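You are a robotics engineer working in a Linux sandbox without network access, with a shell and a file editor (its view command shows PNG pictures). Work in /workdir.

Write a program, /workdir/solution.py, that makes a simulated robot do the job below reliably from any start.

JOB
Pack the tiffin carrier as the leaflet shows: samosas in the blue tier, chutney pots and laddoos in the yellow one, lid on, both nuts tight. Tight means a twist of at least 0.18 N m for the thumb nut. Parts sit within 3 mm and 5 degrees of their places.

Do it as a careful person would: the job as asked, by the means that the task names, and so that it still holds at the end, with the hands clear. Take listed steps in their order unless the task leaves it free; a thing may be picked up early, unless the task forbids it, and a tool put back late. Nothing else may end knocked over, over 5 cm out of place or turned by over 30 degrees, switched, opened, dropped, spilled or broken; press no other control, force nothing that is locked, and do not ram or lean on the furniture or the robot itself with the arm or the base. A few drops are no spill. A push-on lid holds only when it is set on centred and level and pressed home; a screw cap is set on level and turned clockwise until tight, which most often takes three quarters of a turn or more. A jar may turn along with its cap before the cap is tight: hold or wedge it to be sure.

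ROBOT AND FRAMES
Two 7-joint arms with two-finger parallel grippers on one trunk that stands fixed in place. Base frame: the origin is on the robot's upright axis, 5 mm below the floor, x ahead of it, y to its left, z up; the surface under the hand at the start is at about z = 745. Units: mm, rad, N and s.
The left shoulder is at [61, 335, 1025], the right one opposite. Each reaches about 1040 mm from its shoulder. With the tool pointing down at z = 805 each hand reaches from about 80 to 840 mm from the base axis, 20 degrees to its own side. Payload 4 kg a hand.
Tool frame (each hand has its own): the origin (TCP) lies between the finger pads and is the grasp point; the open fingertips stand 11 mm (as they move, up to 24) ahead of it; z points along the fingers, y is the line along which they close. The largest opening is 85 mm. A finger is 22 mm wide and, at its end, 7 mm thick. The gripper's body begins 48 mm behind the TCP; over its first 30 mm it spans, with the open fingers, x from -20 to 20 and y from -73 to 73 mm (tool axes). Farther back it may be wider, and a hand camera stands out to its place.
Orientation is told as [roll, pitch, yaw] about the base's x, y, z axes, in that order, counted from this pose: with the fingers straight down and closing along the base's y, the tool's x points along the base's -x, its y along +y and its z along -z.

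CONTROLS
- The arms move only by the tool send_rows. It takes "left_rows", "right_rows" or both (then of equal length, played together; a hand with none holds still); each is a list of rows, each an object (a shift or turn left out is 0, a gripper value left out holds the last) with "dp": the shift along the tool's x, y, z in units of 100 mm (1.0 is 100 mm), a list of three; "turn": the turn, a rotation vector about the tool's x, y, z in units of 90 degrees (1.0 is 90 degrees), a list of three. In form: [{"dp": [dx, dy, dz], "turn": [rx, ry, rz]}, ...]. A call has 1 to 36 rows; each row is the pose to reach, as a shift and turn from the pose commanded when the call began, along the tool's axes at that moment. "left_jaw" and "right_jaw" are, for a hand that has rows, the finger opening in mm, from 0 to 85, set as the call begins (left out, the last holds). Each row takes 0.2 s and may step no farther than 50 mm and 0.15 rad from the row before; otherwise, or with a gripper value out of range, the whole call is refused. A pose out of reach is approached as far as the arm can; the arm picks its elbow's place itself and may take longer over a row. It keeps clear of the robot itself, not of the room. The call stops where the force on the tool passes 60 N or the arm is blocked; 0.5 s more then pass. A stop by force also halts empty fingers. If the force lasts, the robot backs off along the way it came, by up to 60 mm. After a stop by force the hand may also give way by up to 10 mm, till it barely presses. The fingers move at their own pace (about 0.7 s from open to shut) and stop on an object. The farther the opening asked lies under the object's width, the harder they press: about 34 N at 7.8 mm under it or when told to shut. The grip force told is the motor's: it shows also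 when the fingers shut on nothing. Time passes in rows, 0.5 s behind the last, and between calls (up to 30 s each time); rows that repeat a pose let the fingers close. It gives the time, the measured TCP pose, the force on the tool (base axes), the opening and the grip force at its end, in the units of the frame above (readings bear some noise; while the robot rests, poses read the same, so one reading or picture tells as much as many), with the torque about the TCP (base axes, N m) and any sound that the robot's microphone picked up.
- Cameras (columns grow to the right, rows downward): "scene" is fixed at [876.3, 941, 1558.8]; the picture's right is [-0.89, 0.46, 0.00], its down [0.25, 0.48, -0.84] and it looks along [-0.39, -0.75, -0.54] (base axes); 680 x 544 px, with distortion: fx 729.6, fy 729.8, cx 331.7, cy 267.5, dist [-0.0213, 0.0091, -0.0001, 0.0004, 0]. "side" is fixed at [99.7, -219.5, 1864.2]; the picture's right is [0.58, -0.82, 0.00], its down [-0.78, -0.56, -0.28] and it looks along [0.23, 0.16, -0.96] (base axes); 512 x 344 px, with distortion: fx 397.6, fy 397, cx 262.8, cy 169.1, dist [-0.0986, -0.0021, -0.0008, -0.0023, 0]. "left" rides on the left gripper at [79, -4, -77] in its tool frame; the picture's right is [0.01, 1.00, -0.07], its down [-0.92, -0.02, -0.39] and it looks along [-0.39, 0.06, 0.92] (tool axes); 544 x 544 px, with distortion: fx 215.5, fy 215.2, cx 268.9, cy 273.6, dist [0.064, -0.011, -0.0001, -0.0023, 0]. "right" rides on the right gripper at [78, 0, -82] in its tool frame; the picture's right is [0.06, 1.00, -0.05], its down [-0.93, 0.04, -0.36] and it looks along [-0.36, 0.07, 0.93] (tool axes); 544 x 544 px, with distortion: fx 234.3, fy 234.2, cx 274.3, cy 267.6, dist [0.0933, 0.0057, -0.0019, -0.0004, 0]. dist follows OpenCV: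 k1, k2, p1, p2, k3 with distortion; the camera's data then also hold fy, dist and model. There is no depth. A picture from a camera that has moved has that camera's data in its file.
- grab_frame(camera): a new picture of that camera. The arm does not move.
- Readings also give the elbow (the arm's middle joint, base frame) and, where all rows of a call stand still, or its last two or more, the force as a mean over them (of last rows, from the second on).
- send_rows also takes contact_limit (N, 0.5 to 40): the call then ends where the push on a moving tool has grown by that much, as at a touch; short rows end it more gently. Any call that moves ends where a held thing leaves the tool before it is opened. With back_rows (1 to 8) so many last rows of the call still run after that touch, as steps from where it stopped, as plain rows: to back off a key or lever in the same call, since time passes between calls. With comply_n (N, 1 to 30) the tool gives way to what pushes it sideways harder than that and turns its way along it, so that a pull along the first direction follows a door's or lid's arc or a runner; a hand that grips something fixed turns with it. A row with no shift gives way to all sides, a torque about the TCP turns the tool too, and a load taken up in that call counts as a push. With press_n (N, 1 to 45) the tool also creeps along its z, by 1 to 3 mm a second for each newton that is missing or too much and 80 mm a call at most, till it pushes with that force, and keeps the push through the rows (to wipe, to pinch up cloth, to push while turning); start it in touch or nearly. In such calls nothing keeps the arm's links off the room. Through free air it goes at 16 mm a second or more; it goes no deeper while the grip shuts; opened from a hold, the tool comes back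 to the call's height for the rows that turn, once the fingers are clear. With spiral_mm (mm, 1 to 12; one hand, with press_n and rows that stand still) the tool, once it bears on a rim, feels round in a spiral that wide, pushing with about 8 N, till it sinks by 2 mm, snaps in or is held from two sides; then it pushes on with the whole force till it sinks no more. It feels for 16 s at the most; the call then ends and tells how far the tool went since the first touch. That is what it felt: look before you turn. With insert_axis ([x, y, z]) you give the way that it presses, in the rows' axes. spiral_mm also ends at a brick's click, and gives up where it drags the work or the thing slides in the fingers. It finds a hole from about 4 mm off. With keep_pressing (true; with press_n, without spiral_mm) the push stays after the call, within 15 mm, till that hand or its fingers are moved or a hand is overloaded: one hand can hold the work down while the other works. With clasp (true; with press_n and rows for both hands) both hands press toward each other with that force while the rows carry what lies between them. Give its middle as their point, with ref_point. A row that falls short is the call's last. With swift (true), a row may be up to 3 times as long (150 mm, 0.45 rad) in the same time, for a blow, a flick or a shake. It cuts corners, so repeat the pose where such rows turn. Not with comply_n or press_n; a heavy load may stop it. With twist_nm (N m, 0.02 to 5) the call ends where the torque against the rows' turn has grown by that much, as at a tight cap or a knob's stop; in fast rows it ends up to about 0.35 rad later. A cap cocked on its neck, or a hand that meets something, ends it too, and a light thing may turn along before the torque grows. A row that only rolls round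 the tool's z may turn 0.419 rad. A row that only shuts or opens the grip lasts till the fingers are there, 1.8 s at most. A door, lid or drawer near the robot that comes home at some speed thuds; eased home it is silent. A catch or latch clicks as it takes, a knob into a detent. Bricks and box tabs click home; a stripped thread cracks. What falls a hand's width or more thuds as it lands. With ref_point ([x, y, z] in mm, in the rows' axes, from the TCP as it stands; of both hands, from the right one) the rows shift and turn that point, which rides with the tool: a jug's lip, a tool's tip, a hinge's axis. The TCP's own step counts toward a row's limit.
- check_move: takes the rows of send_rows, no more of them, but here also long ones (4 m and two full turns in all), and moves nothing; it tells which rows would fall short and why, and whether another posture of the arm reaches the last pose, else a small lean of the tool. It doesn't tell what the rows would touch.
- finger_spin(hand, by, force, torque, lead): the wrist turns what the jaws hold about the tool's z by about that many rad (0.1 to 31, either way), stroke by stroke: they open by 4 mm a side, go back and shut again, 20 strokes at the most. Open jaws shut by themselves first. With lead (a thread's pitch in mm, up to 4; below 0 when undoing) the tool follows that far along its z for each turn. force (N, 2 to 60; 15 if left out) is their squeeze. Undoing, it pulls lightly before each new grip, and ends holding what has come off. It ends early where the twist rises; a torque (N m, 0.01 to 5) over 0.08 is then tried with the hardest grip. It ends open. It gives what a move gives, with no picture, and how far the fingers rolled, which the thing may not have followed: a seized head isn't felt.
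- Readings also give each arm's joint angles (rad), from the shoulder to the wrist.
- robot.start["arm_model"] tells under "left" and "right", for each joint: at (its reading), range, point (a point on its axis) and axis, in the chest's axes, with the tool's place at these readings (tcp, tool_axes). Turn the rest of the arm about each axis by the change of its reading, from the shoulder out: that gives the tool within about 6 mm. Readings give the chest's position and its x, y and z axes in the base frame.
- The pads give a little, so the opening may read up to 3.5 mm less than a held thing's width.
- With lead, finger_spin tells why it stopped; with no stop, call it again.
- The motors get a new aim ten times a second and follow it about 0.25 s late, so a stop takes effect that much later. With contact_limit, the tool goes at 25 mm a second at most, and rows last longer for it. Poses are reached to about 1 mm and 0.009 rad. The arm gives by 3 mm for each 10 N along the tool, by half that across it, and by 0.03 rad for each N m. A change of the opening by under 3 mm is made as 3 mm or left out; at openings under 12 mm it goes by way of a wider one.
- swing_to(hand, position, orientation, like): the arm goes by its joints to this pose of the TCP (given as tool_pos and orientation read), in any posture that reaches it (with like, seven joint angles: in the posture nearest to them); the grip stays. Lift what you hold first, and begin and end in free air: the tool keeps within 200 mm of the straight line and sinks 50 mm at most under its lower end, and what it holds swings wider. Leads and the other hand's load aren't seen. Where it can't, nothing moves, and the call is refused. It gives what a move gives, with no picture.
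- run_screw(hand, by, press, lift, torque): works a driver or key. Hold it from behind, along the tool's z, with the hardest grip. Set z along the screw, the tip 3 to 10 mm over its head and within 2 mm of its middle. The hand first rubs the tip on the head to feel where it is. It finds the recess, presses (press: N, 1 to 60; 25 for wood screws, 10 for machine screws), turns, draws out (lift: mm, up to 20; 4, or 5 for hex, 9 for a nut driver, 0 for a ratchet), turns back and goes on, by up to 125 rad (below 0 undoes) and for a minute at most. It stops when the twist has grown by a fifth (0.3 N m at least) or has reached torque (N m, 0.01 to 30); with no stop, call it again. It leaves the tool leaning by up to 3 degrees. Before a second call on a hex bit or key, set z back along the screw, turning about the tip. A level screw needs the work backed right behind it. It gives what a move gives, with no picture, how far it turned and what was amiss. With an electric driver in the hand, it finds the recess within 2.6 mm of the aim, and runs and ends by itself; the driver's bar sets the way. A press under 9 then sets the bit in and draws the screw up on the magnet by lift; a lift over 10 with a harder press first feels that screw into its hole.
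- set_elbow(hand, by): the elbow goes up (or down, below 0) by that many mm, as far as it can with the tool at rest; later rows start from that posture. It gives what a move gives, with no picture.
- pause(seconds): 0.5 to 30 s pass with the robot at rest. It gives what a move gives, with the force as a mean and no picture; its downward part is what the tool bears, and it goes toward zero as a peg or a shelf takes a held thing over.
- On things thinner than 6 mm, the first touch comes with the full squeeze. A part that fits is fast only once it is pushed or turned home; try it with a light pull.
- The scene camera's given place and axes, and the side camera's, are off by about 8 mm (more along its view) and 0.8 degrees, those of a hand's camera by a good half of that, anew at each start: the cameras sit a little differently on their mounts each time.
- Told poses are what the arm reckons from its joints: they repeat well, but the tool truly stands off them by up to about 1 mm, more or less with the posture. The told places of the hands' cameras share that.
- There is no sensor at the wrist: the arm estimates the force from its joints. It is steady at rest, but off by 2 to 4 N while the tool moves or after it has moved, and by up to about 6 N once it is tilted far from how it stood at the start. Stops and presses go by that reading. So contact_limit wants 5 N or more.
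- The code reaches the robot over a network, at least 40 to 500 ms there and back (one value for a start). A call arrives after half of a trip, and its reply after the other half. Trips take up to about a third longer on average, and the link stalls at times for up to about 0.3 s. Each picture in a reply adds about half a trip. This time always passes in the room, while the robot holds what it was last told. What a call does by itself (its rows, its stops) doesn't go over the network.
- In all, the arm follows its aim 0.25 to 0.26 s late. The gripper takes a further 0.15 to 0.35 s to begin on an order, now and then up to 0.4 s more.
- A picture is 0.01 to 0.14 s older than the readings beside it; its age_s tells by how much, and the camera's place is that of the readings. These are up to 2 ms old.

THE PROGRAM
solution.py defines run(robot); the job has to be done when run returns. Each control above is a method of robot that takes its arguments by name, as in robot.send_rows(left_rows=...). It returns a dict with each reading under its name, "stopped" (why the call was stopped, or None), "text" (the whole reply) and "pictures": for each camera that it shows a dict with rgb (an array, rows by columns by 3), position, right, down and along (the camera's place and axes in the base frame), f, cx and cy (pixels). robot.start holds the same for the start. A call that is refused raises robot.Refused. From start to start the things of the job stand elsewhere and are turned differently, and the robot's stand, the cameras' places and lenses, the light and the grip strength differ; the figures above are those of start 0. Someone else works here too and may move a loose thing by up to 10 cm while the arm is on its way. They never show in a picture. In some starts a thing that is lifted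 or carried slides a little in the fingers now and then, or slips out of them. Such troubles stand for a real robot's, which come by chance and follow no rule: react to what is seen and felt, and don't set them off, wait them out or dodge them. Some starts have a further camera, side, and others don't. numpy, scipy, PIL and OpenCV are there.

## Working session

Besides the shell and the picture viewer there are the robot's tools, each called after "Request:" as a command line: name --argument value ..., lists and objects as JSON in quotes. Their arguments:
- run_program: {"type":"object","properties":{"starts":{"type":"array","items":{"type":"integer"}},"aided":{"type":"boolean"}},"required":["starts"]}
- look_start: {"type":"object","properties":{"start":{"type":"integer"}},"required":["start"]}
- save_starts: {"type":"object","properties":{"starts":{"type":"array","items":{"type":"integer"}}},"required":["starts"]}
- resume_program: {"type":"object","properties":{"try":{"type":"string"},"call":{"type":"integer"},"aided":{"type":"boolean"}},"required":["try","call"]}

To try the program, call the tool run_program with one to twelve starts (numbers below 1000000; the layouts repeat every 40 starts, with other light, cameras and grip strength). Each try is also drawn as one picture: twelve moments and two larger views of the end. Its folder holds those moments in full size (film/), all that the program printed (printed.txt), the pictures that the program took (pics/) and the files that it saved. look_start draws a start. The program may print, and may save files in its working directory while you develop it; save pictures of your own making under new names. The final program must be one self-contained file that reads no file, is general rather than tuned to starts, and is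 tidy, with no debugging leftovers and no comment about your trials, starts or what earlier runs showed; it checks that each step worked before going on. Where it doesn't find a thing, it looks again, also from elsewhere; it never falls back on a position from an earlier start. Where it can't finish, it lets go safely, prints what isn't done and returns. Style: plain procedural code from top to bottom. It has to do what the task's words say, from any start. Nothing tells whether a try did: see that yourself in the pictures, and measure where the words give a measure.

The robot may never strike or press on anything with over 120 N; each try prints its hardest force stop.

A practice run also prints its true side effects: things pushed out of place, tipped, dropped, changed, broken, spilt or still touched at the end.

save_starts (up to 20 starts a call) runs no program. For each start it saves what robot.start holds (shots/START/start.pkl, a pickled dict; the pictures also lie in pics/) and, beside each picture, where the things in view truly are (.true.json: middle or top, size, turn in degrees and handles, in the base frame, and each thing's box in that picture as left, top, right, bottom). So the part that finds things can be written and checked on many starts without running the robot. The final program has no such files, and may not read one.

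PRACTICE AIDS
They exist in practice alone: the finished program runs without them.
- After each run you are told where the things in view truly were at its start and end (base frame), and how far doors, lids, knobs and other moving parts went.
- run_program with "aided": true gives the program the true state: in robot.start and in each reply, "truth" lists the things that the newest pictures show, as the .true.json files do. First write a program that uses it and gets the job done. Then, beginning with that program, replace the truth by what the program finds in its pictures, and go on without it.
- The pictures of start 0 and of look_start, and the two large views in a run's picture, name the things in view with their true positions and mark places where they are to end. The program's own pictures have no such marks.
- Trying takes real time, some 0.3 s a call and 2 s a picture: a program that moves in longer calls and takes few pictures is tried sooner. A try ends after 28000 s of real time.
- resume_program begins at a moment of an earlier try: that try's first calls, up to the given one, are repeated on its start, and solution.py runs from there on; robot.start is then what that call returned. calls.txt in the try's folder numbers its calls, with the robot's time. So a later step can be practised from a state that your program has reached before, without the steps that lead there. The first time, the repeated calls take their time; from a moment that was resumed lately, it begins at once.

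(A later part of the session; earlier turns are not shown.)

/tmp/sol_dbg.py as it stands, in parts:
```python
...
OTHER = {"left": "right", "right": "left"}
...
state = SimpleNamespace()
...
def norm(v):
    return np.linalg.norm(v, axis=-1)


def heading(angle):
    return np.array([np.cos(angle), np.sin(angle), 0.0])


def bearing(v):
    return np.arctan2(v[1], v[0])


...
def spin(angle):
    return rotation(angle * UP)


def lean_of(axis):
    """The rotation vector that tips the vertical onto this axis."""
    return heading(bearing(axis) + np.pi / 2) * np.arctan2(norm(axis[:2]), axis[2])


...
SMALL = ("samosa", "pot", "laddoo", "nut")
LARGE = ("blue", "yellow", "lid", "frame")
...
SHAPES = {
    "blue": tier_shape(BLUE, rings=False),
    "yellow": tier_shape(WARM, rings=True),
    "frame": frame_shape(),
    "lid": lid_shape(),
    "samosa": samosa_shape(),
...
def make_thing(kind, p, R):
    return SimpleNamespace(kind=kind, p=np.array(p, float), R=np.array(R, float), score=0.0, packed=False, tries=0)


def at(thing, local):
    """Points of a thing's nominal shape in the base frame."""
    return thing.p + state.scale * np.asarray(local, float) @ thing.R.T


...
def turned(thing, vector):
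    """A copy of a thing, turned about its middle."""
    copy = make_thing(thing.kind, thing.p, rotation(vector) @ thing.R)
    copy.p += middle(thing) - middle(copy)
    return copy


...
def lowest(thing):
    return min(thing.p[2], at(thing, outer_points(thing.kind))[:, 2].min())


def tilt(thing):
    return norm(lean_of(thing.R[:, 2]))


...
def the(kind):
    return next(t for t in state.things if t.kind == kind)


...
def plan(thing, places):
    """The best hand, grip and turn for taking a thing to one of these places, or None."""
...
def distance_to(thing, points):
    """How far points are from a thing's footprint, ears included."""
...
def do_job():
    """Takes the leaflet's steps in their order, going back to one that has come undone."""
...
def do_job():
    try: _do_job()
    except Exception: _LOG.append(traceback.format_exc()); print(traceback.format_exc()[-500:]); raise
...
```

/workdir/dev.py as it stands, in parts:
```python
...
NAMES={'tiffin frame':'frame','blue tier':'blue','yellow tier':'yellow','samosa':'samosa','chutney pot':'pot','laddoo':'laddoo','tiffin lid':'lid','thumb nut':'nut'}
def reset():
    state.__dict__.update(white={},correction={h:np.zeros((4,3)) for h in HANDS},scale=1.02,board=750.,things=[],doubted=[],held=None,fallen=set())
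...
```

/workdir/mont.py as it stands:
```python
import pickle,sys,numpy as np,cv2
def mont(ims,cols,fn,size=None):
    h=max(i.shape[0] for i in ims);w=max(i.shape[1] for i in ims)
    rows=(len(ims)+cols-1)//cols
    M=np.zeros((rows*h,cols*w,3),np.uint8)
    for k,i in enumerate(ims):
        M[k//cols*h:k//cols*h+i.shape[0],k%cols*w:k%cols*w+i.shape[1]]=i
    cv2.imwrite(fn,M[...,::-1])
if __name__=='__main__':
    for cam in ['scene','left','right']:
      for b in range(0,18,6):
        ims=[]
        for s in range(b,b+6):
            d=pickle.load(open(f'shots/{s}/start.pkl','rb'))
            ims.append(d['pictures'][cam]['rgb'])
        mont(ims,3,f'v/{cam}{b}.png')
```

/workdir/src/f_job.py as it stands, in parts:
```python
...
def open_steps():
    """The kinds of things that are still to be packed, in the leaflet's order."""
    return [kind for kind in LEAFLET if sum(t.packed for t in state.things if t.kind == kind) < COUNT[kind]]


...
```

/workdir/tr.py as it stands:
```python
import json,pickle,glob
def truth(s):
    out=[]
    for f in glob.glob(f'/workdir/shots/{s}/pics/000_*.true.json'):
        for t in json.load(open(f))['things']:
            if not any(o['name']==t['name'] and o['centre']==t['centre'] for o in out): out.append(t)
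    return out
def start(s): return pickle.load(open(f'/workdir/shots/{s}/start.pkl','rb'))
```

View /workdir/runs/064_start34/film.png

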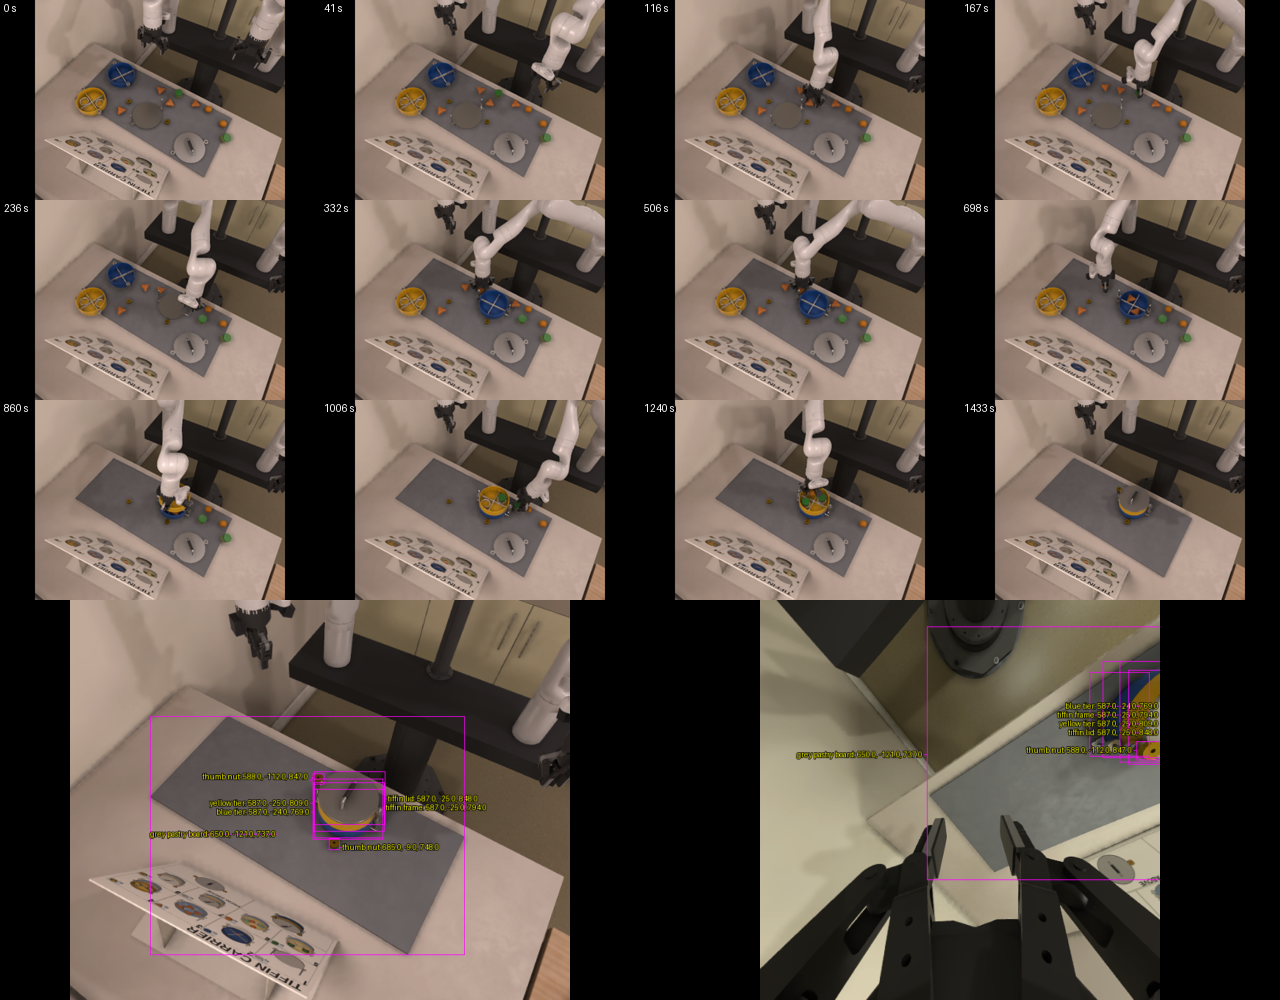

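View /workdir/runs/064_start35/film.png

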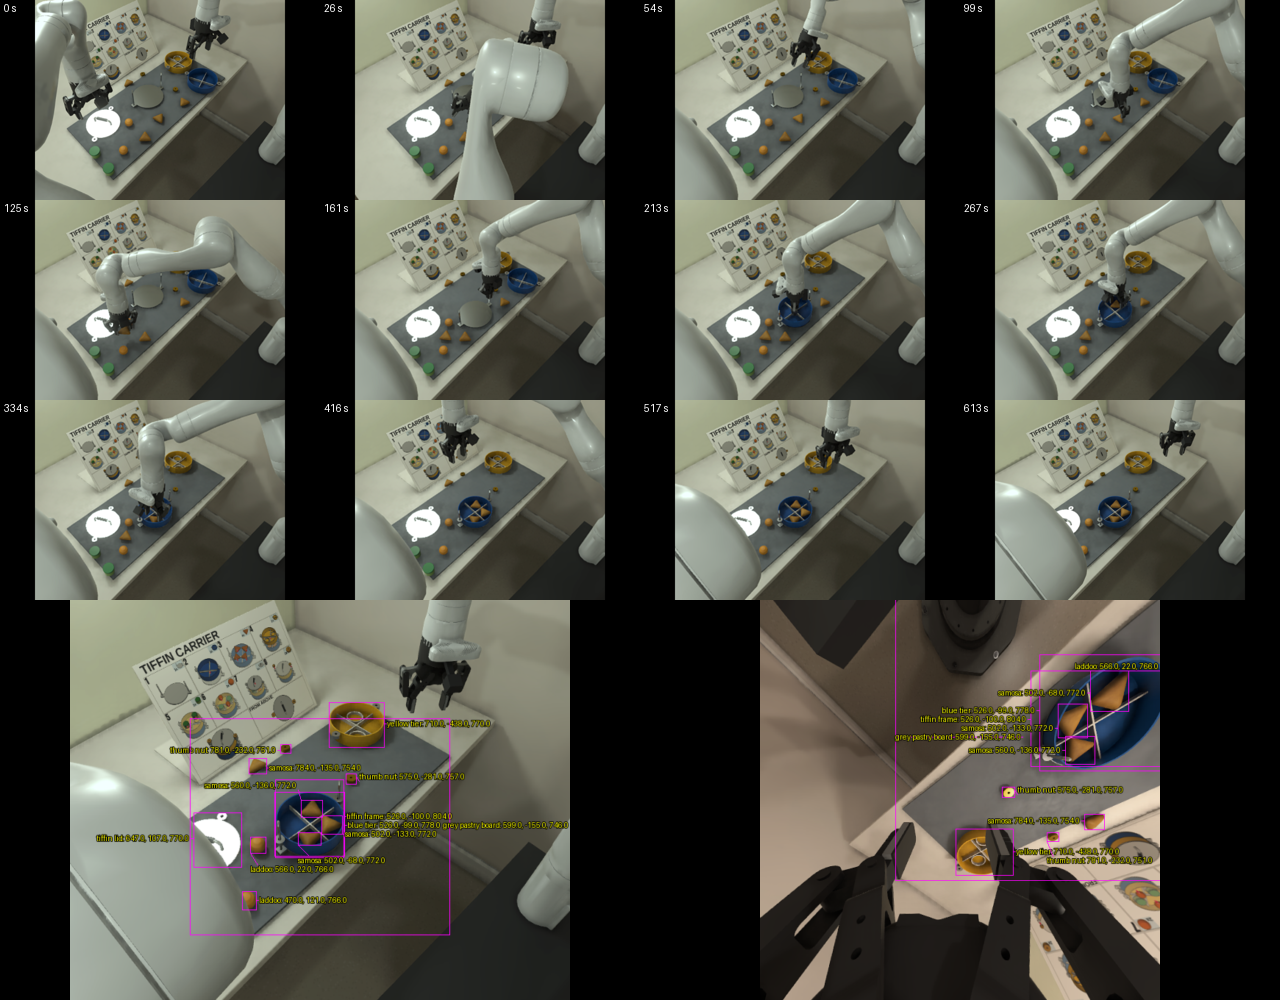

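```bash
cd /workdir; ls; ls x shots | head -120; cat dev.py; cat src/z_debug.py; tail -5 runs/064_start34/calls.txt | cut -c1-200; ls runs/064_start34/pics | tail -4
```

```text
__pycache__
an.py
cal0.npy
cam.py
collect.py
cy.py
data.py
dbg.py
dev.py
dl.sh
e1.py
ed.py
ev.py
fk.py
fl.sh
lg.sh
lib1.py
lie.py
lie2.py
lie3.py
lie4.py
lint.py
mk.sh
mont.py
nl.sh
old
pics
pl.py
plane.pkl
runs
sh.py
sh.sh
shots
sim.py
solution.py
src
start0
t1.py
t10.py
t11.py
t12.py
t2.py
t3.py
t4.py
t5.py
t6.py
t69.py
t7.py
t8.py
t9.py
tr.py
v
vs.sh
x
shots:
0
1
10
11
12
13
14
15
16
17
18
19
2
3
4
5
6
7
8
9

x:
cyc.py
drop.py
drops.txt
elb.py
j1.py
j2.py
lad1.py
nut1.py
nut2.py
nut3.py
nut4.py
nut5.py
nut6.py
nutdrop.py
nutlib.py
res.py
resume.py
rim.py
show3.py
soft.py
soft2.py
soft3.py
soft4.py
soft5.py
vib1.py
from data import *
import time,sys
from mont import mont
for f in sorted(glob.glob('/workdir/src/[a-y]_*.py')): exec(compile(open(f).read(),f,'exec'))
NAMES={'tiffin frame':'frame','blue tier':'blue','yellow tier':'yellow','samosa':'samosa','chutney pot':'pot','laddoo':'laddoo','tiffin lid':'lid','thumb nut':'nut'}
def reset():
    state.__dict__.update(white={},correction={h:np.zeros((4,3)) for h in HANDS},scale=1.02,board=750.,things=[],doubted=[],held=None,fallen=set())
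def mk(c):
    p=make_picture(c['hand'],c,c['tool'],c['jaw']); p.name=c.get('name'); return p
def err(t,T):
    H={'frame':105.6,'lid':39}.get(t.kind,SHAPES[t.kind].height)
    c=at(t,[5.6 if t.kind=='samosa' else 0,0,H/2]); best=None
    for q in T:
        if NAMES.get(q['name'])!=t.kind: continue
        cc=np.array(q['centre'],float); y=np.radians(q['yaw']); c=at(t,[0,0,H/2])
        if t.kind=='samosa': y+=np.pi/2; cc-=5.65*state.scale*heading(y)
        per=SHAPES[t.kind].period
        e=np.r_[c-cc,np.degrees(wrap(bearing(t.R[:,0])-y,per)) if per else 0,np.degrees(tilt(t)),q['tilt']]
        if best is None or norm(e[:3])<norm(best[:3]): best=e
    return best if best is not None else np.full(6,999.)
def draw(pic,things,z=1,crop=None,reach=1.5):
    im=pic.data['rgb'].copy(); im[pic.free==0]=im[pic.free==0]//2+np.uint8([40,0,0])
    im=cv2.resize(im,None,fx=z,fy=z,interpolation=cv2.INTER_CUBIC)
    for t in things:
        P,n,k,o,f=find_edges(t,pic,reach)
        for (u,v),ff,oo in zip((project(pic,P)+.5)*z-.5,f,o):
            cv2.circle(im,(int(round(u)),int(round(v))),0 if z<2 else 1,(0,255,0) if ff and abs(oo)<.8 else (255,0,255),-1)
    if crop:
        u,v=(project(pic,middle(things[0]))+.5)*z; im=cv2.getRectSubPix(im,(crop,crop),(float(int(u))+.5,float(int(v))+.5))
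    return im


import pickle, time, traceback
_LOG=[]; _PICS=[]; _T={'truth':[]}; _N={}
np.set_printoptions(precision=1,suppress=True,linewidth=200)
_NAMES={'tiffin frame':'frame','blue tier':'blue','yellow tier':'yellow','samosa':'samosa','chutney pot':'pot','laddoo':'laddoo','tiffin lid':'lid','thumb nut':'nut'}
def _log(*a): _LOG.append('%d %.0f p%d %s'%(_N.get('calls',0),state.reading['clock'],len(_PICS),'  '*_N.get('depth',0))+' '.join(str(x) for x in a))
def _err(t):
    H={'frame':105.6,'lid':39}.get(t.kind,SHAPES[t.kind].height); best=None
    for q in _T['truth']:
        if _NAMES.get(q['name'])!=t.kind: continue
        cc=np.array(q['centre'],float); y=np.radians(q['yaw']); c=at(t,[0,0,H/2])
        if t.kind=='samosa': y+=np.pi/2; cc-=5.65*state.scale*heading(y)
        per=SHAPES[t.kind].period
        e=np.r_[c-cc,np.degrees(wrap(bearing(t.R[:,0])-y,per)) if per else 0,q['tilt']]
        if best is None or norm(e[:3])<norm(best[:3]): best=e
    return '' if best is None else ' E%s'%best
def _d(t):
    if isinstance(t,SimpleNamespace):
        if hasattr(t,'kind'): return '%s%s y%.1f t%.1f s%.2f%s'%(t.kind,t.p,np.degrees(bearing(t.R[:,0])),np.degrees(tilt(t)),t.score,'P' if t.packed else '')+_err(t)
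        if hasattr(t,'grip'): return 'way(%s c%.0f %s lean%.2f to %s%s)'%(t.hand,t.cost,t.grip.name,norm(lean_of(-t.grip.R[:,2])),t.place.anchor.kind,at(t.place.anchor,t.place.local))
        return ''
    if isinstance(t,(list,tuple)): return '[%d]'%len(t)
    if isinstance(t,np.ndarray): return str(t) if t.shape==(3,) else ''
    return str(t)[:70]
def _wrap(name,enter=False,extra=None):
    if name not in globals(): return
    f=globals()[name]
    def g(*a,**k):
        if enter: _log('>'+name,*map(_d,a))
        if name in ('pack','tighten_nuts'):
            pickle.dump({k:v for k,v in vars(state).items() if k!='robot'},open('state_%d.pkl'%_N.get('calls',0),'wb'))
        _N['depth']=_N.get('depth',0)+1
        try: r=f(*a,**k)
        finally: _N['depth']-=1
        key=name+('' if r is None or (len(r) if isinstance(r,list) else r) else '!'); _N[key]=_N.get(key,0)+1
        _log(name,*([] if enter else map(_d,a)),'=',_d(r),extra(*a,**k) if extra else ''); return r
    globals()[name]=g
_wrap('nudge',True,lambda t,w:' '.join(_T.pop('sq',[])))
for _n in ('pack','push','pick_up','set_down','put_into_carrier','feel_in','search','tighten','tighten_nuts'): _wrap(_n,True)
for _n in ('locate','plan','plan_push','plan_nudge','inspect_part','forget','unwind','look_round','find_lie','find_pot_lid'): _wrap(_n)
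_wrap('detect_leaning',extra=lambda k,p:_d(state.things[-1]))
_wrap('locate_carrier',extra=lambda p:_d(state.stack[0]))
_wrap('inspect',extra=lambda h,R=None:' '.join('%s%s'%(min(((t.p-at(q.anchor,q.local))@spin(bearing(q.anchor.R@q.local)) for q in places_for(t.kind)),key=norm),'P' if t.packed else '-') for t in state.things if t.kind in CONTENTS[state.stack[-1].kind] and apart(t.p,the('frame').p)<100)+_rel())
_wrap('fit_in_hand',extra=lambda h,p:'%s in%s'%(_d(state.held),state.in_hand[0]))
_ms=mean_squeeze
def mean_squeeze(h,n):
    f=_ms(h,n); _T.setdefault('sq',[]).append(('L%.2f' if n>4 else '%.1f')%f); return f
_wrap('lift_gently',extra=lambda h,w:'D%.2f %s'%(w-_T['jaw'],' '.join(_T.pop('sq',[]))))
_wrap('settle',extra=lambda h,p,R,l=0:'e%s %s'%(measured(h)[0]-p,rotation_vector(measured(h)[1]@R.T)*1e3))
_wrap('first_look',extra=lambda:'scale %.3f board %.1f\n'%(state.scale,state.board)+'\n'.join(map(_d,state.things)))
def _tr(*a):
    tr=_T['truth']; f=[q for q in tr if 'frame' in q['name']]
    if not f: return ''
    f=f[0]; Rf=spin(np.radians(f['yaw']))
    return 'TRUE %s y%s nuts%s %s'%(f['centre'][:2],f['yaw'],[(q['centre'][2],(q['yaw']-f['yaw'])%360) for q in sorted(tr,key=lambda q:-q['centre'][1]) if 'nut' in q['name'] and 'thumb' in q['name']],[q['foot_top_z'] for q in tr if q['name'] in ('yellow tier','tiffin lid')])
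def _probe(ts,an,step,jaw,**k):
    o=' '.join('%s a%.2f T%.2f F%.0f w%.0f'%(t.hand[0],t.angle,state.reading[t.hand+'_torque'][2],norm(state.reading[t.hand+'_wrist_force']),opening(t.hand)) for t in ts)
    return o+' '+str(k.get('twist_nm',''))
_wrap('roll',extra=_probe); _wrap('reach_for_nut'); _wrap('run_down'); _wrap('pull_tight')
_wrap('look_at_nuts',extra=lambda n:'gaps%s '%(np.array([nut_gap(t) for t in n]))+_tr())
_let_go=let_go
def let_go(hand,grip):
    t=state.held; p,R=measured(hand); _T['rel']=(t,p+R@state.in_hand[0],R*[1,-np.sign(state.in_hand[0][1]),1]); _let_go(hand,grip)
def _rel():
    if 'rel' not in _T: return ''
    if _T['rel'][0].kind=='frame': return ''
    t,p,R=_T.pop('rel'); g=min((at(q.anchor,q.local) for q in places_for(t.kind)),key=lambda g:norm(g-p))
    return ' REL aim%s fall%s'%((p-g)@R,(t.p-p)@R)
_cross=cross
def cross(hand,p,R,jaw=None):
    global _goal
    _goal=(p,R); return _cross(hand,p,R,jaw)
_arrived=arrived
def arrived(hand,p,R):
    r=_arrived(hand,p,R)
    if not r: _log('SHORT',hand,p,measured(hand)[0],rotation_vector(measured(hand)[1]@R.T)*1e3,state.reading[hand+'_joint angles'],reachable(hand,p,R),'%.2f'%winding(hand,p,R))
    return r
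class _Robot:
    def __init__(s,r): s.r=r; s.start=r.start; s.Refused=r.Refused
    def __getattr__(s,n):
        def f(**k):
            if _N.get('calls',0)>_T.get('limit',2200) or state.__dict__.get('reading',s.start)['clock']-s.start['clock']>_T.get('tlimit',4200): raise RuntimeError('LIMIT')
            r=getattr(s.r,n)(**k); _N['calls']=_N.get('calls',0)+1
            _T['ey']=min(_T.get('ey',(0,)),(r['right_elbow'][1],_N['calls'])) if 'right_elbow' in r else _T.get('ey',(0,)); _T['el']=max(_T.get('el',(0,)),(r['left_elbow'][1],_N['calls'])) if 'left_elbow' in r else _T.get('el',(0,))
            if n=='set_elbow': _N['elbow!']=_N.get('elbow!',0)+1; _log('ELBOW',k['hand'],state.reading[k['hand']+'_elbow'],r[k['hand']+'_elbow'],r[k['hand']+'_joint angles'][:3],np.array(r[k['hand']+'_tool_pos'])-state.aim[k['hand']][0])
            if 'was blocked' in (r.get('stopped') or ''): _N['BLOCKED!']=_N.get('BLOCKED!',0)+1
            if n=='grab_frame':
                h=k['camera']; _T['truth']=r.get('truth',[]); c={a:b for a,b in r['pictures'][h].items() if a!='rgb'}
                c.update(tool=measured(h),jaw=opening(h),hand=h,truth=_T['truth'],call=_N['calls'],things=pickle.dumps((state.things,state.held,state.stack))); _PICS.append(c)
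            elif n!='check_move':
                h=k.get('hand') or ('left' if 'left_rows' in k else 'right'); o={a:(round(b,1) if isinstance(b,float) and b>1 else b) for a,b in k.items() if not a.endswith('rows')}
                _T['jaw']=k.get(h+'_jaw',_T.get('jaw')); tail=r['text'].split(']]')[-1].strip()
                if tail or r['stopped'] or (o and (len(k.get(h+'_rows',[]))<=4 or list(o)!=[h+'_jaw'])):
                    _log('.',h[0],o,r[h+'_tool_pos'],'F',r[h+'_wrist_force'],'T',r[h+'_torque'][2],'j%.2f'%r[h+'_joint angles'][6] if n=='finger_spin' else '','w',r[h+'_grip_width'],r[h+'_finger_force'],(tail or r['stopped'] or '')[:150].replace('\n',' '))
            return r
        return f
_do_job=do_job
def do_job():
    try: _do_job()
    except Exception: _LOG.append(traceback.format_exc()); print(traceback.format_exc()[-500:]); raise
_run=run
def run(robot):
    t0=time.process_time()
    try: _run(_Robot(robot))
    except Exception: _LOG.append(traceback.format_exc()); print(traceback.format_exc()[-500:])
    open('log.txt','w').write('\n'.join(_LOG)+'\n')
    pickle.dump((_PICS,{k:v for k,v in vars(state).items() if k!='robot'}),open('dbg.pkl','wb'))
    print('cpu %.0f'%(time.process_time()-t0),_T.get('ey'),_T.get('el'),{k:v for k,v in _N.items() if '!' in k or k in('settle','search','unwind','set_down','look_round')})
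940 1423.4 s send_rows
941 1424.6 s send_rows
942 1428.0 s send_rows
943 1430.8 s send_rows
944 1432.4 s send_rows
995_right.json
995_right.png
997_right.json
997_right.png
```

```bash
cd /workdir && cat sim.py; cat data.py | head -40; cat fk.py | head -60
```

```text
from dev import *
import dev
from tr import truth
def setup(s):
    reset(); T=truth(s); fr=[q for q in T if 'frame' in q['name']][0]; state.scale=fr['size'][0]/192.6; state.board=fr['foot_top_z'][0]
    for q in T:
        k=NAMES.get(q['name'])
        if k:
            p=np.array([*q['centre'][:2],q['foot_top_z'][0]]); y=np.radians(q['yaw'])
            if k=='samosa': y+=np.pi/2; p-=5.65*heading(y)
            state.things.append(make_thing(k,p,spin(y)))
    state.__dict__.update(resting={'left'},setbacks=0,random=np.random.default_rng(0),stack=[],carrier_lost=False,back=max(t.p[0] for t in state.things)+45,footings=[t.p[:2] for t in state.things if abs(t.p[2]-state.board)<3])
out=[]
def apply(t,w):
    t.R=w.R@w.grip.R.T@t.R; d=at(w.place.anchor,w.place.local)-t.p; t.p=t.p+d; state.resting={OTHER[w.hand]}
    l=norm(lean_of(-w.grip.R[:,2]))
    out.append('%s%s:%s%.0f%s%s'%('*' if w.place.anchor.kind=='board' else '',t.kind[:3],w.hand[0],w.cost,'/%.1f'%l if l>.01 else '',str(d[:2].astype(int)) if t.kind=='frame' else 'W' if w.grip.name=='wall' else ''))
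def sa(t,places):
    w=plan(t,places)
    if w is None: out.append('NOPLAN '+t.kind+str(len(places))); return False
    apply(t,w); return True
def ci(t,w):
    apply(t,w); t.packed=True
    if t.kind in LARGE: state.stack.append(t)
    return True
dev.shift_aside=sa; dev.carry_in=ci
if __name__=='__main__':
  for s in range(20):
    setup(s); out.clear(); t0=time.time()
    ok=set_up_frame() and all(pack(k) for k in ("blue", "samosa", "yellow", "pot", "laddoo", "lid", "nut"))
    print(s,ok,'%.0fs'%(time.time()-t0),' '.join(out[:20]))
import pickle,glob,numpy as np
np.set_printoptions(precision=2,suppress=True,linewidth=170)
STARTS=[1,2,3,4,5,6,7,10,12,13,14,17]
def load(s): return pickle.load(open(glob.glob(f'/workdir/runs/01[12]_start{s}/pics.pkl')[0],'rb'))
import pickle,numpy as np,cv2
M=pickle.load(open('/workdir/shots/0/start.pkl','rb'))['arm_model']
def fk(hand,q):
    m=M[hand]; R=np.eye(3); t=np.zeros(3); out=[]
    for a,p,ax,qi in zip(m['at'],m['point'],m['axis'],q):
        p=np.array(p); out.append(R@p+t)
        r=cv2.Rodrigues(np.array(ax)*(qi-a))[0]
        t=R@(p-r@p)+t; R=R@r
    out.append(R@np.array(m['tcp'])+t)
    return np.array(out)+[0,0,1025]
```

Request:
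save_starts --starts '[20,21,22,23,24,25,26,27,28,29,30,31,32,33,34,35,36,37,38,39]'

```text
shots/20: start.pkl, pics/000_scene.true.json, pics/000_right.true.json, pics/000_left.true.json, pics/000_side.true.json
shots/21: start.pkl, pics/000_scene.true.json, pics/000_right.true.json, pics/000_left.true.json, pics/000_side.true.json
shots/22: start.pkl, pics/000_scene.true.json, pics/000_right.true.json, pics/000_left.true.json, pics/000_side.true.json
shots/23: start.pkl, pics/000_scene.true.json, pics/000_right.true.json, pics/000_left.true.json, pics/000_side.true.json
shots/24: start.pkl, pics/000_scene.true.json, pics/000_right.true.json, pics/000_left.true.json, pics/000_side.true.json
shots/25: start.pkl, pics/000_scene.true.json, pics/000_right.true.json, pics/000_left.true.json, pics/000_side.true.json
shots/26: start.pkl, pics/000_scene.true.json, pics/000_right.true.json, pics/000_left.true.json, pics/000_side.true.json
shots/27: start.pkl, pics/000_scene.true.json, pics/000_right.true.json, pics/000_left.true.json, pics/000_side.true.json
shots/28: start.pkl, pics/000_scene.true.json, pics/000_right.true.json, pics/000_left.true.json, pics/000_side.true.json
shots/29: start.pkl, pics/000_scene.true.json, pics/000_right.true.json, pics/000_left.true.json, pics/000_side.true.json
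shots/30: start.pkl, pics/000_scene.true.json, pics/000_right.true.json, pics/000_left.true.json, pics/000_side.true.json
shots/31: start.pkl, pics/000_scene.true.json, pics/000_right.true.json, pics/000_left.true.json, pics/000_side.true.json
shots/32: start.pkl, pics/000_scene.true.json, pics/000_right.true.json, pics/000_left.true.json, pics/000_side.true.json
shots/33: start.pkl, pics/000_scene.true.json, pics/000_right.true.json, pics/000_left.true.json, pics/000_side.true.json
shots/34: start.pkl, pics/000_scene.true.json, pics/000_right.true.json, pics/000_left.true.json, pics/000_side.true.json
shots/35: start.pkl, pics/000_scene.true.json, pics/000_right.true.json, pics/000_left.true.json, pics/000_side.true.json
shots/36: start.pkl, pics/000_scene.true.json, pics/000_right.true.json, pics/000_left.true.json, pics/000_side.true.json
shots/37: start.pkl, pics/000_scene.true.json, pics/000_right.true.json, pics/000_left.true.json, pics/000_side.true.json
shots/38: start.pkl, pics/000_scene.true.json, pics/000_right.true.json, pics/000_left.true.json, pics/000_side.true.json
shots/39: start.pkl, pics/000_scene.true.json, pics/000_right.true.json, pics/000_left.true.json, pics/000_side.true.json
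```

```bash
cd /workdir && cat tr.py; cat > t13.py <<'E'
from tr import truth
import numpy as np
for s in range(40):
    T=truth(s); b=[q for q in T if 'board' in q['name']][0]; L=[q for q in T if 'leaflet' in q['name']]
    th=[q for q in T if q['name'] in ('tiffin frame','blue tier','yellow tier','samosa','chutney pot','laddoo','tiffin lid','thumb nut')]
    far=max(th,key=lambda q:min(np.hypot(q['centre'][0]-60,q['centre'][1]-y) for y in (330,-330)))
    print(s,len(th),b['centre'][:2],b['size'][:2],L and (L[0]['centre'],L[0]['size'],L[0]['tilt']),'far',far['name'],far['centre'][:2],round(min(np.hypot(far['centre'][0]-60,far['centre'][1]-y) for y in (330,-330))),[(q['name'][:7],q['tilt']) for q in th if q['tilt']>2])
print([q for q in truth(35) if q['centre'][0]>770])
E
python3 t13.py; nproc
```

```text
import json,pickle,glob
def truth(s):
    out=[]
    for f in glob.glob(f'/workdir/shots/{s}/pics/000_*.true.json'):
        for t in json.load(open(f))['things']:
            if not any(o['name']==t['name'] and o['centre']==t['centre'] for o in out): out.append(t)
    return out
def start(s): return pickle.load(open(f'/workdir/shots/{s}/start.pkl','rb'))
0 14 [461.0, -151.0] [762.0, 335.0] ([795.0, -168.0, 889.0], [455.0, 209.0, 287.0], 0) far laddoo [611.0, -20.0] 632 []
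1 14 [591.0, -88.0] [758.0, 353.0] [] far thumb nut [751.0, -81.0] 734 []
2 14 [479.0, -118.0] [778.0, 343.0] [] far laddoo [596.0, 58.0] 601 [('laddoo', 140)]
3 14 [474.0, -118.0] [781.0, 357.0] ([831.0, -109.0, 878.0], [411.0, 188.0, 259.0], 0) far samosa [663.0, -64.0] 659 [('samosa', 30)]
4 14 [443.0, -139.0] [761.0, 355.0] ([775.0, -155.0, 873.0], [429.0, 197.0, 271.0], 0) far tiffin lid [549.0, 91.0] 544 []
5 14 [454.0, -39.0] [741.0, 355.0] ([793.0, -40.0, 864.0], [390.0, 179.0, 247.0], 0) far tiffin frame [591.0, -16.0] 617 [('laddoo', 11)]
6 14 [475.0, 27.0] [780.0, 341.0] [] far yellow tier [624.0, -209.0] 577 [('chutney', 15), ('laddoo', 139)]
7 14 [477.0, -72.0] [750.0, 345.0] [] far thumb nut [632.0, 10.0] 655 []
8 14 [402.0, -117.0] [759.0, 347.0] ([771.0, -63.0, 869.0], [438.0, 201.0, 277.0], 0) far laddoo [570.0, -49.0] 582 []
9 14 [390.0, -105.0] [787.0, 342.0] ([750.0, -91.0, 877.0], [443.0, 203.0, 280.0], 0) far samosa [551.0, -3.0] 590 []
10 14 [695.0, -83.0] [748.0, 360.0] [] far yellow tier [830.0, -414.0] 775 [('chutney', 14)]
11 14 [447.0, -223.0] [753.0, 344.0] ([791.0, -73.0, 868.0], [388.0, 178.0, 245.0], 0) far yellow tier [508.0, -15.0] 548 []
12 14 [446.0, -177.0] [778.0, 350.0] [] far thumb nut [639.0, -120.0] 616 []
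13 14 [460.0, -171.0] [766.0, 333.0] ([803.0, -158.0, 874.0], [415.0, 190.0, 262.0], 0) far samosa [632.0, -99.0] 617 [('chutney', 13)]
14 14 [576.0, -28.0] [789.0, 355.0] [] far thumb nut [756.0, -136.0] 723 []
15 14 [456.0, -128.0] [742.0, 341.0] ([829.0, -58.0, 871.0], [389.0, 178.0, 245.0], 0) far samosa [607.0, 28.0] 625 []
16 14 [471.0, -77.0] [753.0, 339.0] [] far tiffin frame [562.0, 36.0] 582 []
17 14 [607.0, -165.0] [793.0, 351.0] [] far laddoo [763.0, -57.0] 754 [('chutney', 18)]
18 14 [481.0, -167.0] [759.0, 345.0] ([821.0, -273.0, 877.0], [408.0, 187.0, 258.0], 0) far laddoo [574.0, -25.0] 598 []
19 14 [498.0, -153.0] [783.0, 351.0] [] far thumb nut [587.0, -71.0] 587 []
20 14 [478.0, -80.0] [750.0, 339.0] ([849.0, -135.0, 860.0], [405.0, 186.0, 256.0], 0) far thumb nut [628.0, 76.0] 622 [('chutney', 18)]
21 14 [569.0, -130.0] [767.0, 352.0] ([916.0, -194.0, 888.0], [439.0, 202.0, 278.0], 0) far thumb nut [725.0, -191.0] 679 []
22 14 [459.0, -83.0] [759.0, 351.0] [] far thumb nut [621.0, -137.0] 593 []
23 14 [475.0, -32.0] [754.0, 332.0] [] far samosa [625.0, 33.0] 638 []
24 14 [501.0, -95.0] [748.0, 342.0] [] far tiffin frame [623.0, -153.0] 590 []
25 14 [447.0, -197.0] [760.0, 349.0] ([836.0, -185.0, 880.0], [410.0, 188.0, 259.0], 0) far yellow tier [576.0, 19.0] 602 []
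26 14 [485.0, -102.0] [759.0, 358.0] ([833.0, -66.0, 890.0], [445.0, 204.0, 281.0], 0) far thumb nut [670.0, -183.0] 627 [('thumb n', 10)]
27 14 [683.0, -146.0] [748.0, 357.0] [] far thumb nut [798.0, -36.0] 794 []
28 14 [636.0, -140.0] [789.0, 350.0] [] far thumb nut [826.0, -31.0] 822 [('laddoo', 139)]
29 14 [493.0, -171.0] [771.0, 333.0] ([849.0, -75.0, 875.0], [419.0, 192.0, 265.0], 0) far tiffin lid [643.0, -500.0] 607 [('chutney', 17), ('tiffin ', 6)]
30 14 [510.0, -95.0] [755.0, 359.0] ([856.0, -102.0, 875.0], [396.0, 182.0, 250.0], 0) far yellow tier [640.0, -339.0] 580 []
31 14 [427.0, -23.0] [797.0, 359.0] ([760.0, 3.0, 859.0], [397.0, 182.0, 251.0], 0) far thumb nut [586.0, 46.0] 598 []
32 14 [525.0, -37.0] [769.0, 346.0] ([824.0, -29.0, 883.0], [433.0, 199.0, 274.0], 0) far thumb nut [659.0, -81.0] 649 []
33 14 [472.0, -114.0] [748.0, 337.0] ([828.0, -193.0, 865.0], [412.0, 189.0, 261.0], 0) far thumb nut [628.0, -180.0] 587 [('samosa', 24)]
34 14 [650.0, -121.0] [787.0, 348.0] [] far yellow tier [784.0, -416.0] 729 [('chutney', 18)]
35 14 [599.0, -155.0] [780.0, 333.0] [] far samosa [784.0, -135.0] 750 [('samosa', 22), ('thumb n', 10)]
36 14 [652.0, -70.0] [772.0, 340.0] [] far thumb nut [854.0, -93.0] 829 [('chutney', 20), ('laddoo', 103)]
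37 14 [639.0, -82.0] [750.0, 347.0] [] far thumb nut [779.0, 44.0] 774 []
38 14 [411.0, -28.0] [751.0, 352.0] ([749.0, 8.0, 871.0], [391.0, 179.0, 247.0], 0) far thumb nut [577.0, 82.0] 573 []
39 14 [532.0, -73.0] [797.0, 346.0] ([874.0, -145.0, 877.0], [434.0, 199.0, 274.0], 0) far thumb nut [691.0, -104.0] 670 []
[{'name': 'samosa', 'centre': [784.0, -135.0, 754.0], 'size': [51.0, 46.0, 21.0], 'yaw': -111.0, 'tilt': 22, 'foot_top_z': [732.0, 777.0], 'box': [283, 107, 302, 123]}, {'name': 'thumb nut', 'centre': [781.0, -232.0, 751.0], 'size': [26.0, 26.0, 15.0], 'yaw': 103.0, 'tilt': 10, 'foot_top_z': [741.0, 760.0], 'box': [323, 124, 333, 134]}]
2
```

```bash
cd /workdir && cat > sim2.py <<'E'
from dev import *
import dev
from tr import truth
out=[]; ALL=[]
def setup(s,seed):
    reset(); T=truth(s); rng=np.random.default_rng(seed*100+s)
    fr=[q for q in T if 'frame' in q['name']][0]; state.scale=fr['size'][0]/192.6; state.board=fr['foot_top_z'][0]
    b=[q for q in T if 'board' in q['name']][0]; B=make_thing('board',[*b['centre'][:2],state.board],spin(np.radians(b['yaw']))); half=np.array(b['size'][:2])/2
    for q in T:
        k=NAMES.get(q['name'])
        if k:
            p=np.array([*q['centre'][:2],state.board]); y=np.radians(q['yaw'])
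            if k=='samosa': y+=np.pi/2; p-=5.65*heading(y)
            t=make_thing(k,p,spin(y)); t.q=q; state.things.append(t)
    if seed:
        sm=[t for t in state.things if t.kind in SMALL]
        for _ in range(6):
            a,c=rng.choice(len(sm),2,replace=False); a,c=sm[a],sm[c]; a.p,c.p=c.p,a.p
            if any(distance_to(o,t.p[None])[0]<(28 if t.kind=='samosa' else SHAPES[t.kind].radius)+4 for t in (a,c) for o in state.things if o is not t): a.p,c.p=c.p,a.p
        for t in sm: t.R=spin(rng.uniform(0,6.3))
        d=np.array([rng.uniform(390,690) if seed%2 else rng.uniform(570,690),rng.uniform(-200,0),state.board])-B.p
        for t in state.things+[B]: t.p=t.p+d
    for t in state.things:
        l=((t.p-B.p)@B.R)[:2]; over=np.abs(l)-half; i=np.argmax(over); o=over[i]; outw=B.R[:,i]*np.sign(l[i])
        if t.kind in SMALL and o>0:
            r=SHAPES[t.kind].radius*.6
            if o>r or t.kind=='laddoo': t.p[2]-=8
            else:
                u=turned(t,np.radians({'samosa':24,'pot':17,'nut':10}[t.kind])*heading(bearing(outw)+np.pi/2)); t.p,t.R=u.p,u.R; t.p[2]+=state.board-8-lowest(t)
    state.__dict__.update(resting={'left'},setbacks=0,random=np.random.default_rng(0),stack=[],vacated=[],carrier_lost=False,back=max(t.p[0] for t in state.things)+45,footings=[t.p[:2] for t in state.things if abs(t.p[2]-state.board)<3 and tilt(t)<.05])
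    ALL[:]=state.things
    return B
def apply(t,w):
    t.R=w.R@w.grip.R.T@t.R; d=at(w.place.anchor,w.place.local)-t.p; t.p=t.p+d; state.resting={OTHER[w.hand]}
    l=norm(lean_of(-w.grip.R[:,2]))
    if w.place.anchor.kind=='board' or l>.01: out.append('%s%s:%s%.0f%s%s'%('*' if w.place.anchor.kind=='board' else '',t.kind[:3],w.hand[0],w.cost,'/%.1f'%l if l>.01 else '','W' if w.grip.name=='wall' else ''))
def sa(t,*choices):
    w=next(filter(None,(dev.plan(t,p) for p in choices)),None)
    if w is None:
        m='NO-%s%s%s'%(t.kind,t.p[:2].astype(int),'t' if tilt(t)>.1 else '')
        if m not in out: out.append(m)
        return False
    apply(t,w); return True
def ci(t,w):
    apply(t,w); t.packed=True
    if t.kind in LARGE: state.stack.append(t)
    return True
def se(k):
    state.things=list(ALL); return True
dev.shift_aside=sa; dev.carry_in=ci; dev.search=se; dev.check_lie=lambda t:None; dev.first_look=lambda:None; dev.tighten_nuts=lambda:True
if __name__=='__main__':
  n=bad=0
  for seed in map(int,sys.argv[1].split(',')):
   for s in (map(int,sys.argv[2].split(',')) if len(sys.argv)>2 else range(40)):
    B=setup(s,seed); out.clear(); t0=time.time()
    dev.do_job(); ok=not open_steps(); n+=1; bad+=not ok
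    if not ok or seed==0 and out or len(sys.argv)>2: print(seed,s,ok,B.p[:2].astype(int),'fr',the('frame').p[:2].astype(int),'%.0fs'%(time.time()-t0),' '.join(out[:20]),flush=True)
  print(bad,'of',n)
E
export OMP_NUM_THREADS=1; (timeout 560 python3 sim2.py 0 > /tmp/s0.txt 2>&1 &) ; timeout 560 python3 sim2.py 2 > /tmp/s2.txt 2>&1; cat /tmp/s0.txt /tmp/s2.txt
```

```text
0 1 True [591 -88] fr [580 -42] 2s *sam:r15 *fra:r16 *nut:r72/0.4 *nut:r35/0.2
0 2 True [ 479 -118] fr [544 -89] 2s *fra:r13
0 3 True [ 474 -118] fr [ 518 -115] 1s *fra:r12 *sam:r38/0.4
0 4 True [ 443 -139] fr [ 497 -134] 2s *fra:r12 *lad:l7 *nut:r43/0.2
0 5 True [454 -39] fr [569 -18] 2s *fra:r15
0 9 True [ 390 -105] fr [ 421 -118] 1s *lad:l30/0.4 *nut:r54/0.4
0 10 True [695 -83] fr [591 -30] 1s *sam:r20 *fra:r17 *sam:r50/0.2 yel:r97/0.2W lid:l46/0.3 *nut:r37/0.2
0 11 True [ 447 -223] fr [ 456 -174] 1s *fra:r12 *lad:l16
0 12 True [ 446 -177] fr [ 467 -166] 2s *fra:r12
0 13 True [ 460 -171] fr [ 489 -157] 1s *sam:r31/0.2
0 14 True [576 -28] fr [607   3] 1s *fra:r17 *nut:r32/0.2
0 16 True [471 -77] fr [549  35] 2s *fra:r15
0 17 True [ 607 -165] fr [ 514 -122] 2s *sam:r13 *fra:r16 *sam:r71/0.4 *pot:l13 *lad:r38/0.2 *nut:r32/0.2
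0 18 True [ 481 -167] fr [ 526 -104] 3s *lad:r15 *fra:r14
0 19 True [ 498 -153] fr [ 486 -144] 3s *sam:r23 *pot:r14 *fra:r11
0 20 True [478 -80] fr [542 -63] 1s *pot:l8
0 21 True [ 569 -130] fr [579 -41] 1s *fra:r14
0 23 True [475 -32] fr [530 -22] 1s *pot:l18/0.2
0 24 True [501 -95] fr [ 519 -111] 3s *nut:r13 *fra:r15 *lad:r52/0.2 *nut:l7 *nut:l8 *nut:l9 *nut:l10
0 25 True [ 447 -197] fr [ 461 -167] 2s *fra:r11
0 26 True [ 485 -102] fr [ 505 -132] 2s *fra:r11 *pot:l8
0 27 True [ 683 -146] fr [592 -28] 2s *sam:r17 *sam:r17 *fra:r17 *pot:r47/0.2 lid:l46/0.2 *nut:l45/0.4 *nut:l43/0.4
0 28 True [ 636 -140] fr [599  10] 1s *sam:r15 *fra:r16 *nut:l46/0.4
0 29 True [ 493 -171] fr [ 511 -124] 2s *fra:r14 *pot:l15 *nut:r40/0.2
0 31 True [427 -23] fr [457 -28] 1s *pot:l19/0.2
0 32 True [525 -37] fr [559 -31] 1s *nut:r38/0.4
0 33 True [ 472 -114] fr [527 -98] 1s *sam:r24/0.1
0 34 False [ 650 -121] fr [587 -24] 3s *sam:r27/0.2 *pot:r14 *fra:r16 *pot:l26/0.1 lid:l34/0.1 NO-nut[685  -9]
0 35 True [ 599 -155] fr [ 528 -102] 2s *sam:r13 *fra:r15 *sam:r45/0.2 *nut:r33/0.2
0 36 True [652 -70] fr [607   4] 1s *sam:r15 *fra:r30/0.2 *pot:l14 *nut:l54/0.2 *nut:r52/0.4
0 37 True [639 -82] fr [591 -19] 1s *lad:r18 *fra:r15 *lad:l37/0.2 lid:r41/0.1 *nut:r46/0.4
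0 38 True [411 -28] fr [454 -13] 1s *lad:l18/0.2
0 39 True [532 -73] fr [563 -60] 1s *fra:r14
1 of 40
2 3 False [652 -51] fr [576 -49] 1s *sam:r16 *fra:r17 *sam:r47/0.4 NO-samosa[835   2]
2 5 False [ 672 -164] fr [579   8] 4s *sam:r15 *sam:r20 *fra:r31/0.2 lid:l42/0.2 *nut:r33/0.2 *nut:r15 *nut:r17 *nut:r18 *nut:r17 *nut:r18 *nut:r14 *nut:r17 *nut:r18 *nut:r16 *nut:r15 *nut:r16 *nut:r17 *nut:r16 *nut:r15 *nut:r17
2 12 False [ 687 -137] fr [588  33] 2s *sam:r20 *pot:r21 *fra:r30/0.2 lid:r60/0.4 NO-nut[880 -80]
2 28 False [680 -15] fr [603   6] 2s *nut:l22 *nut:l29/0.2 *fra:l19 *sam:l57/0.2 NO-pot[870  93]
2 35 False [580 -17] fr [618 -11] 1s NO-samosa[757 -94]t
5 of 40
```

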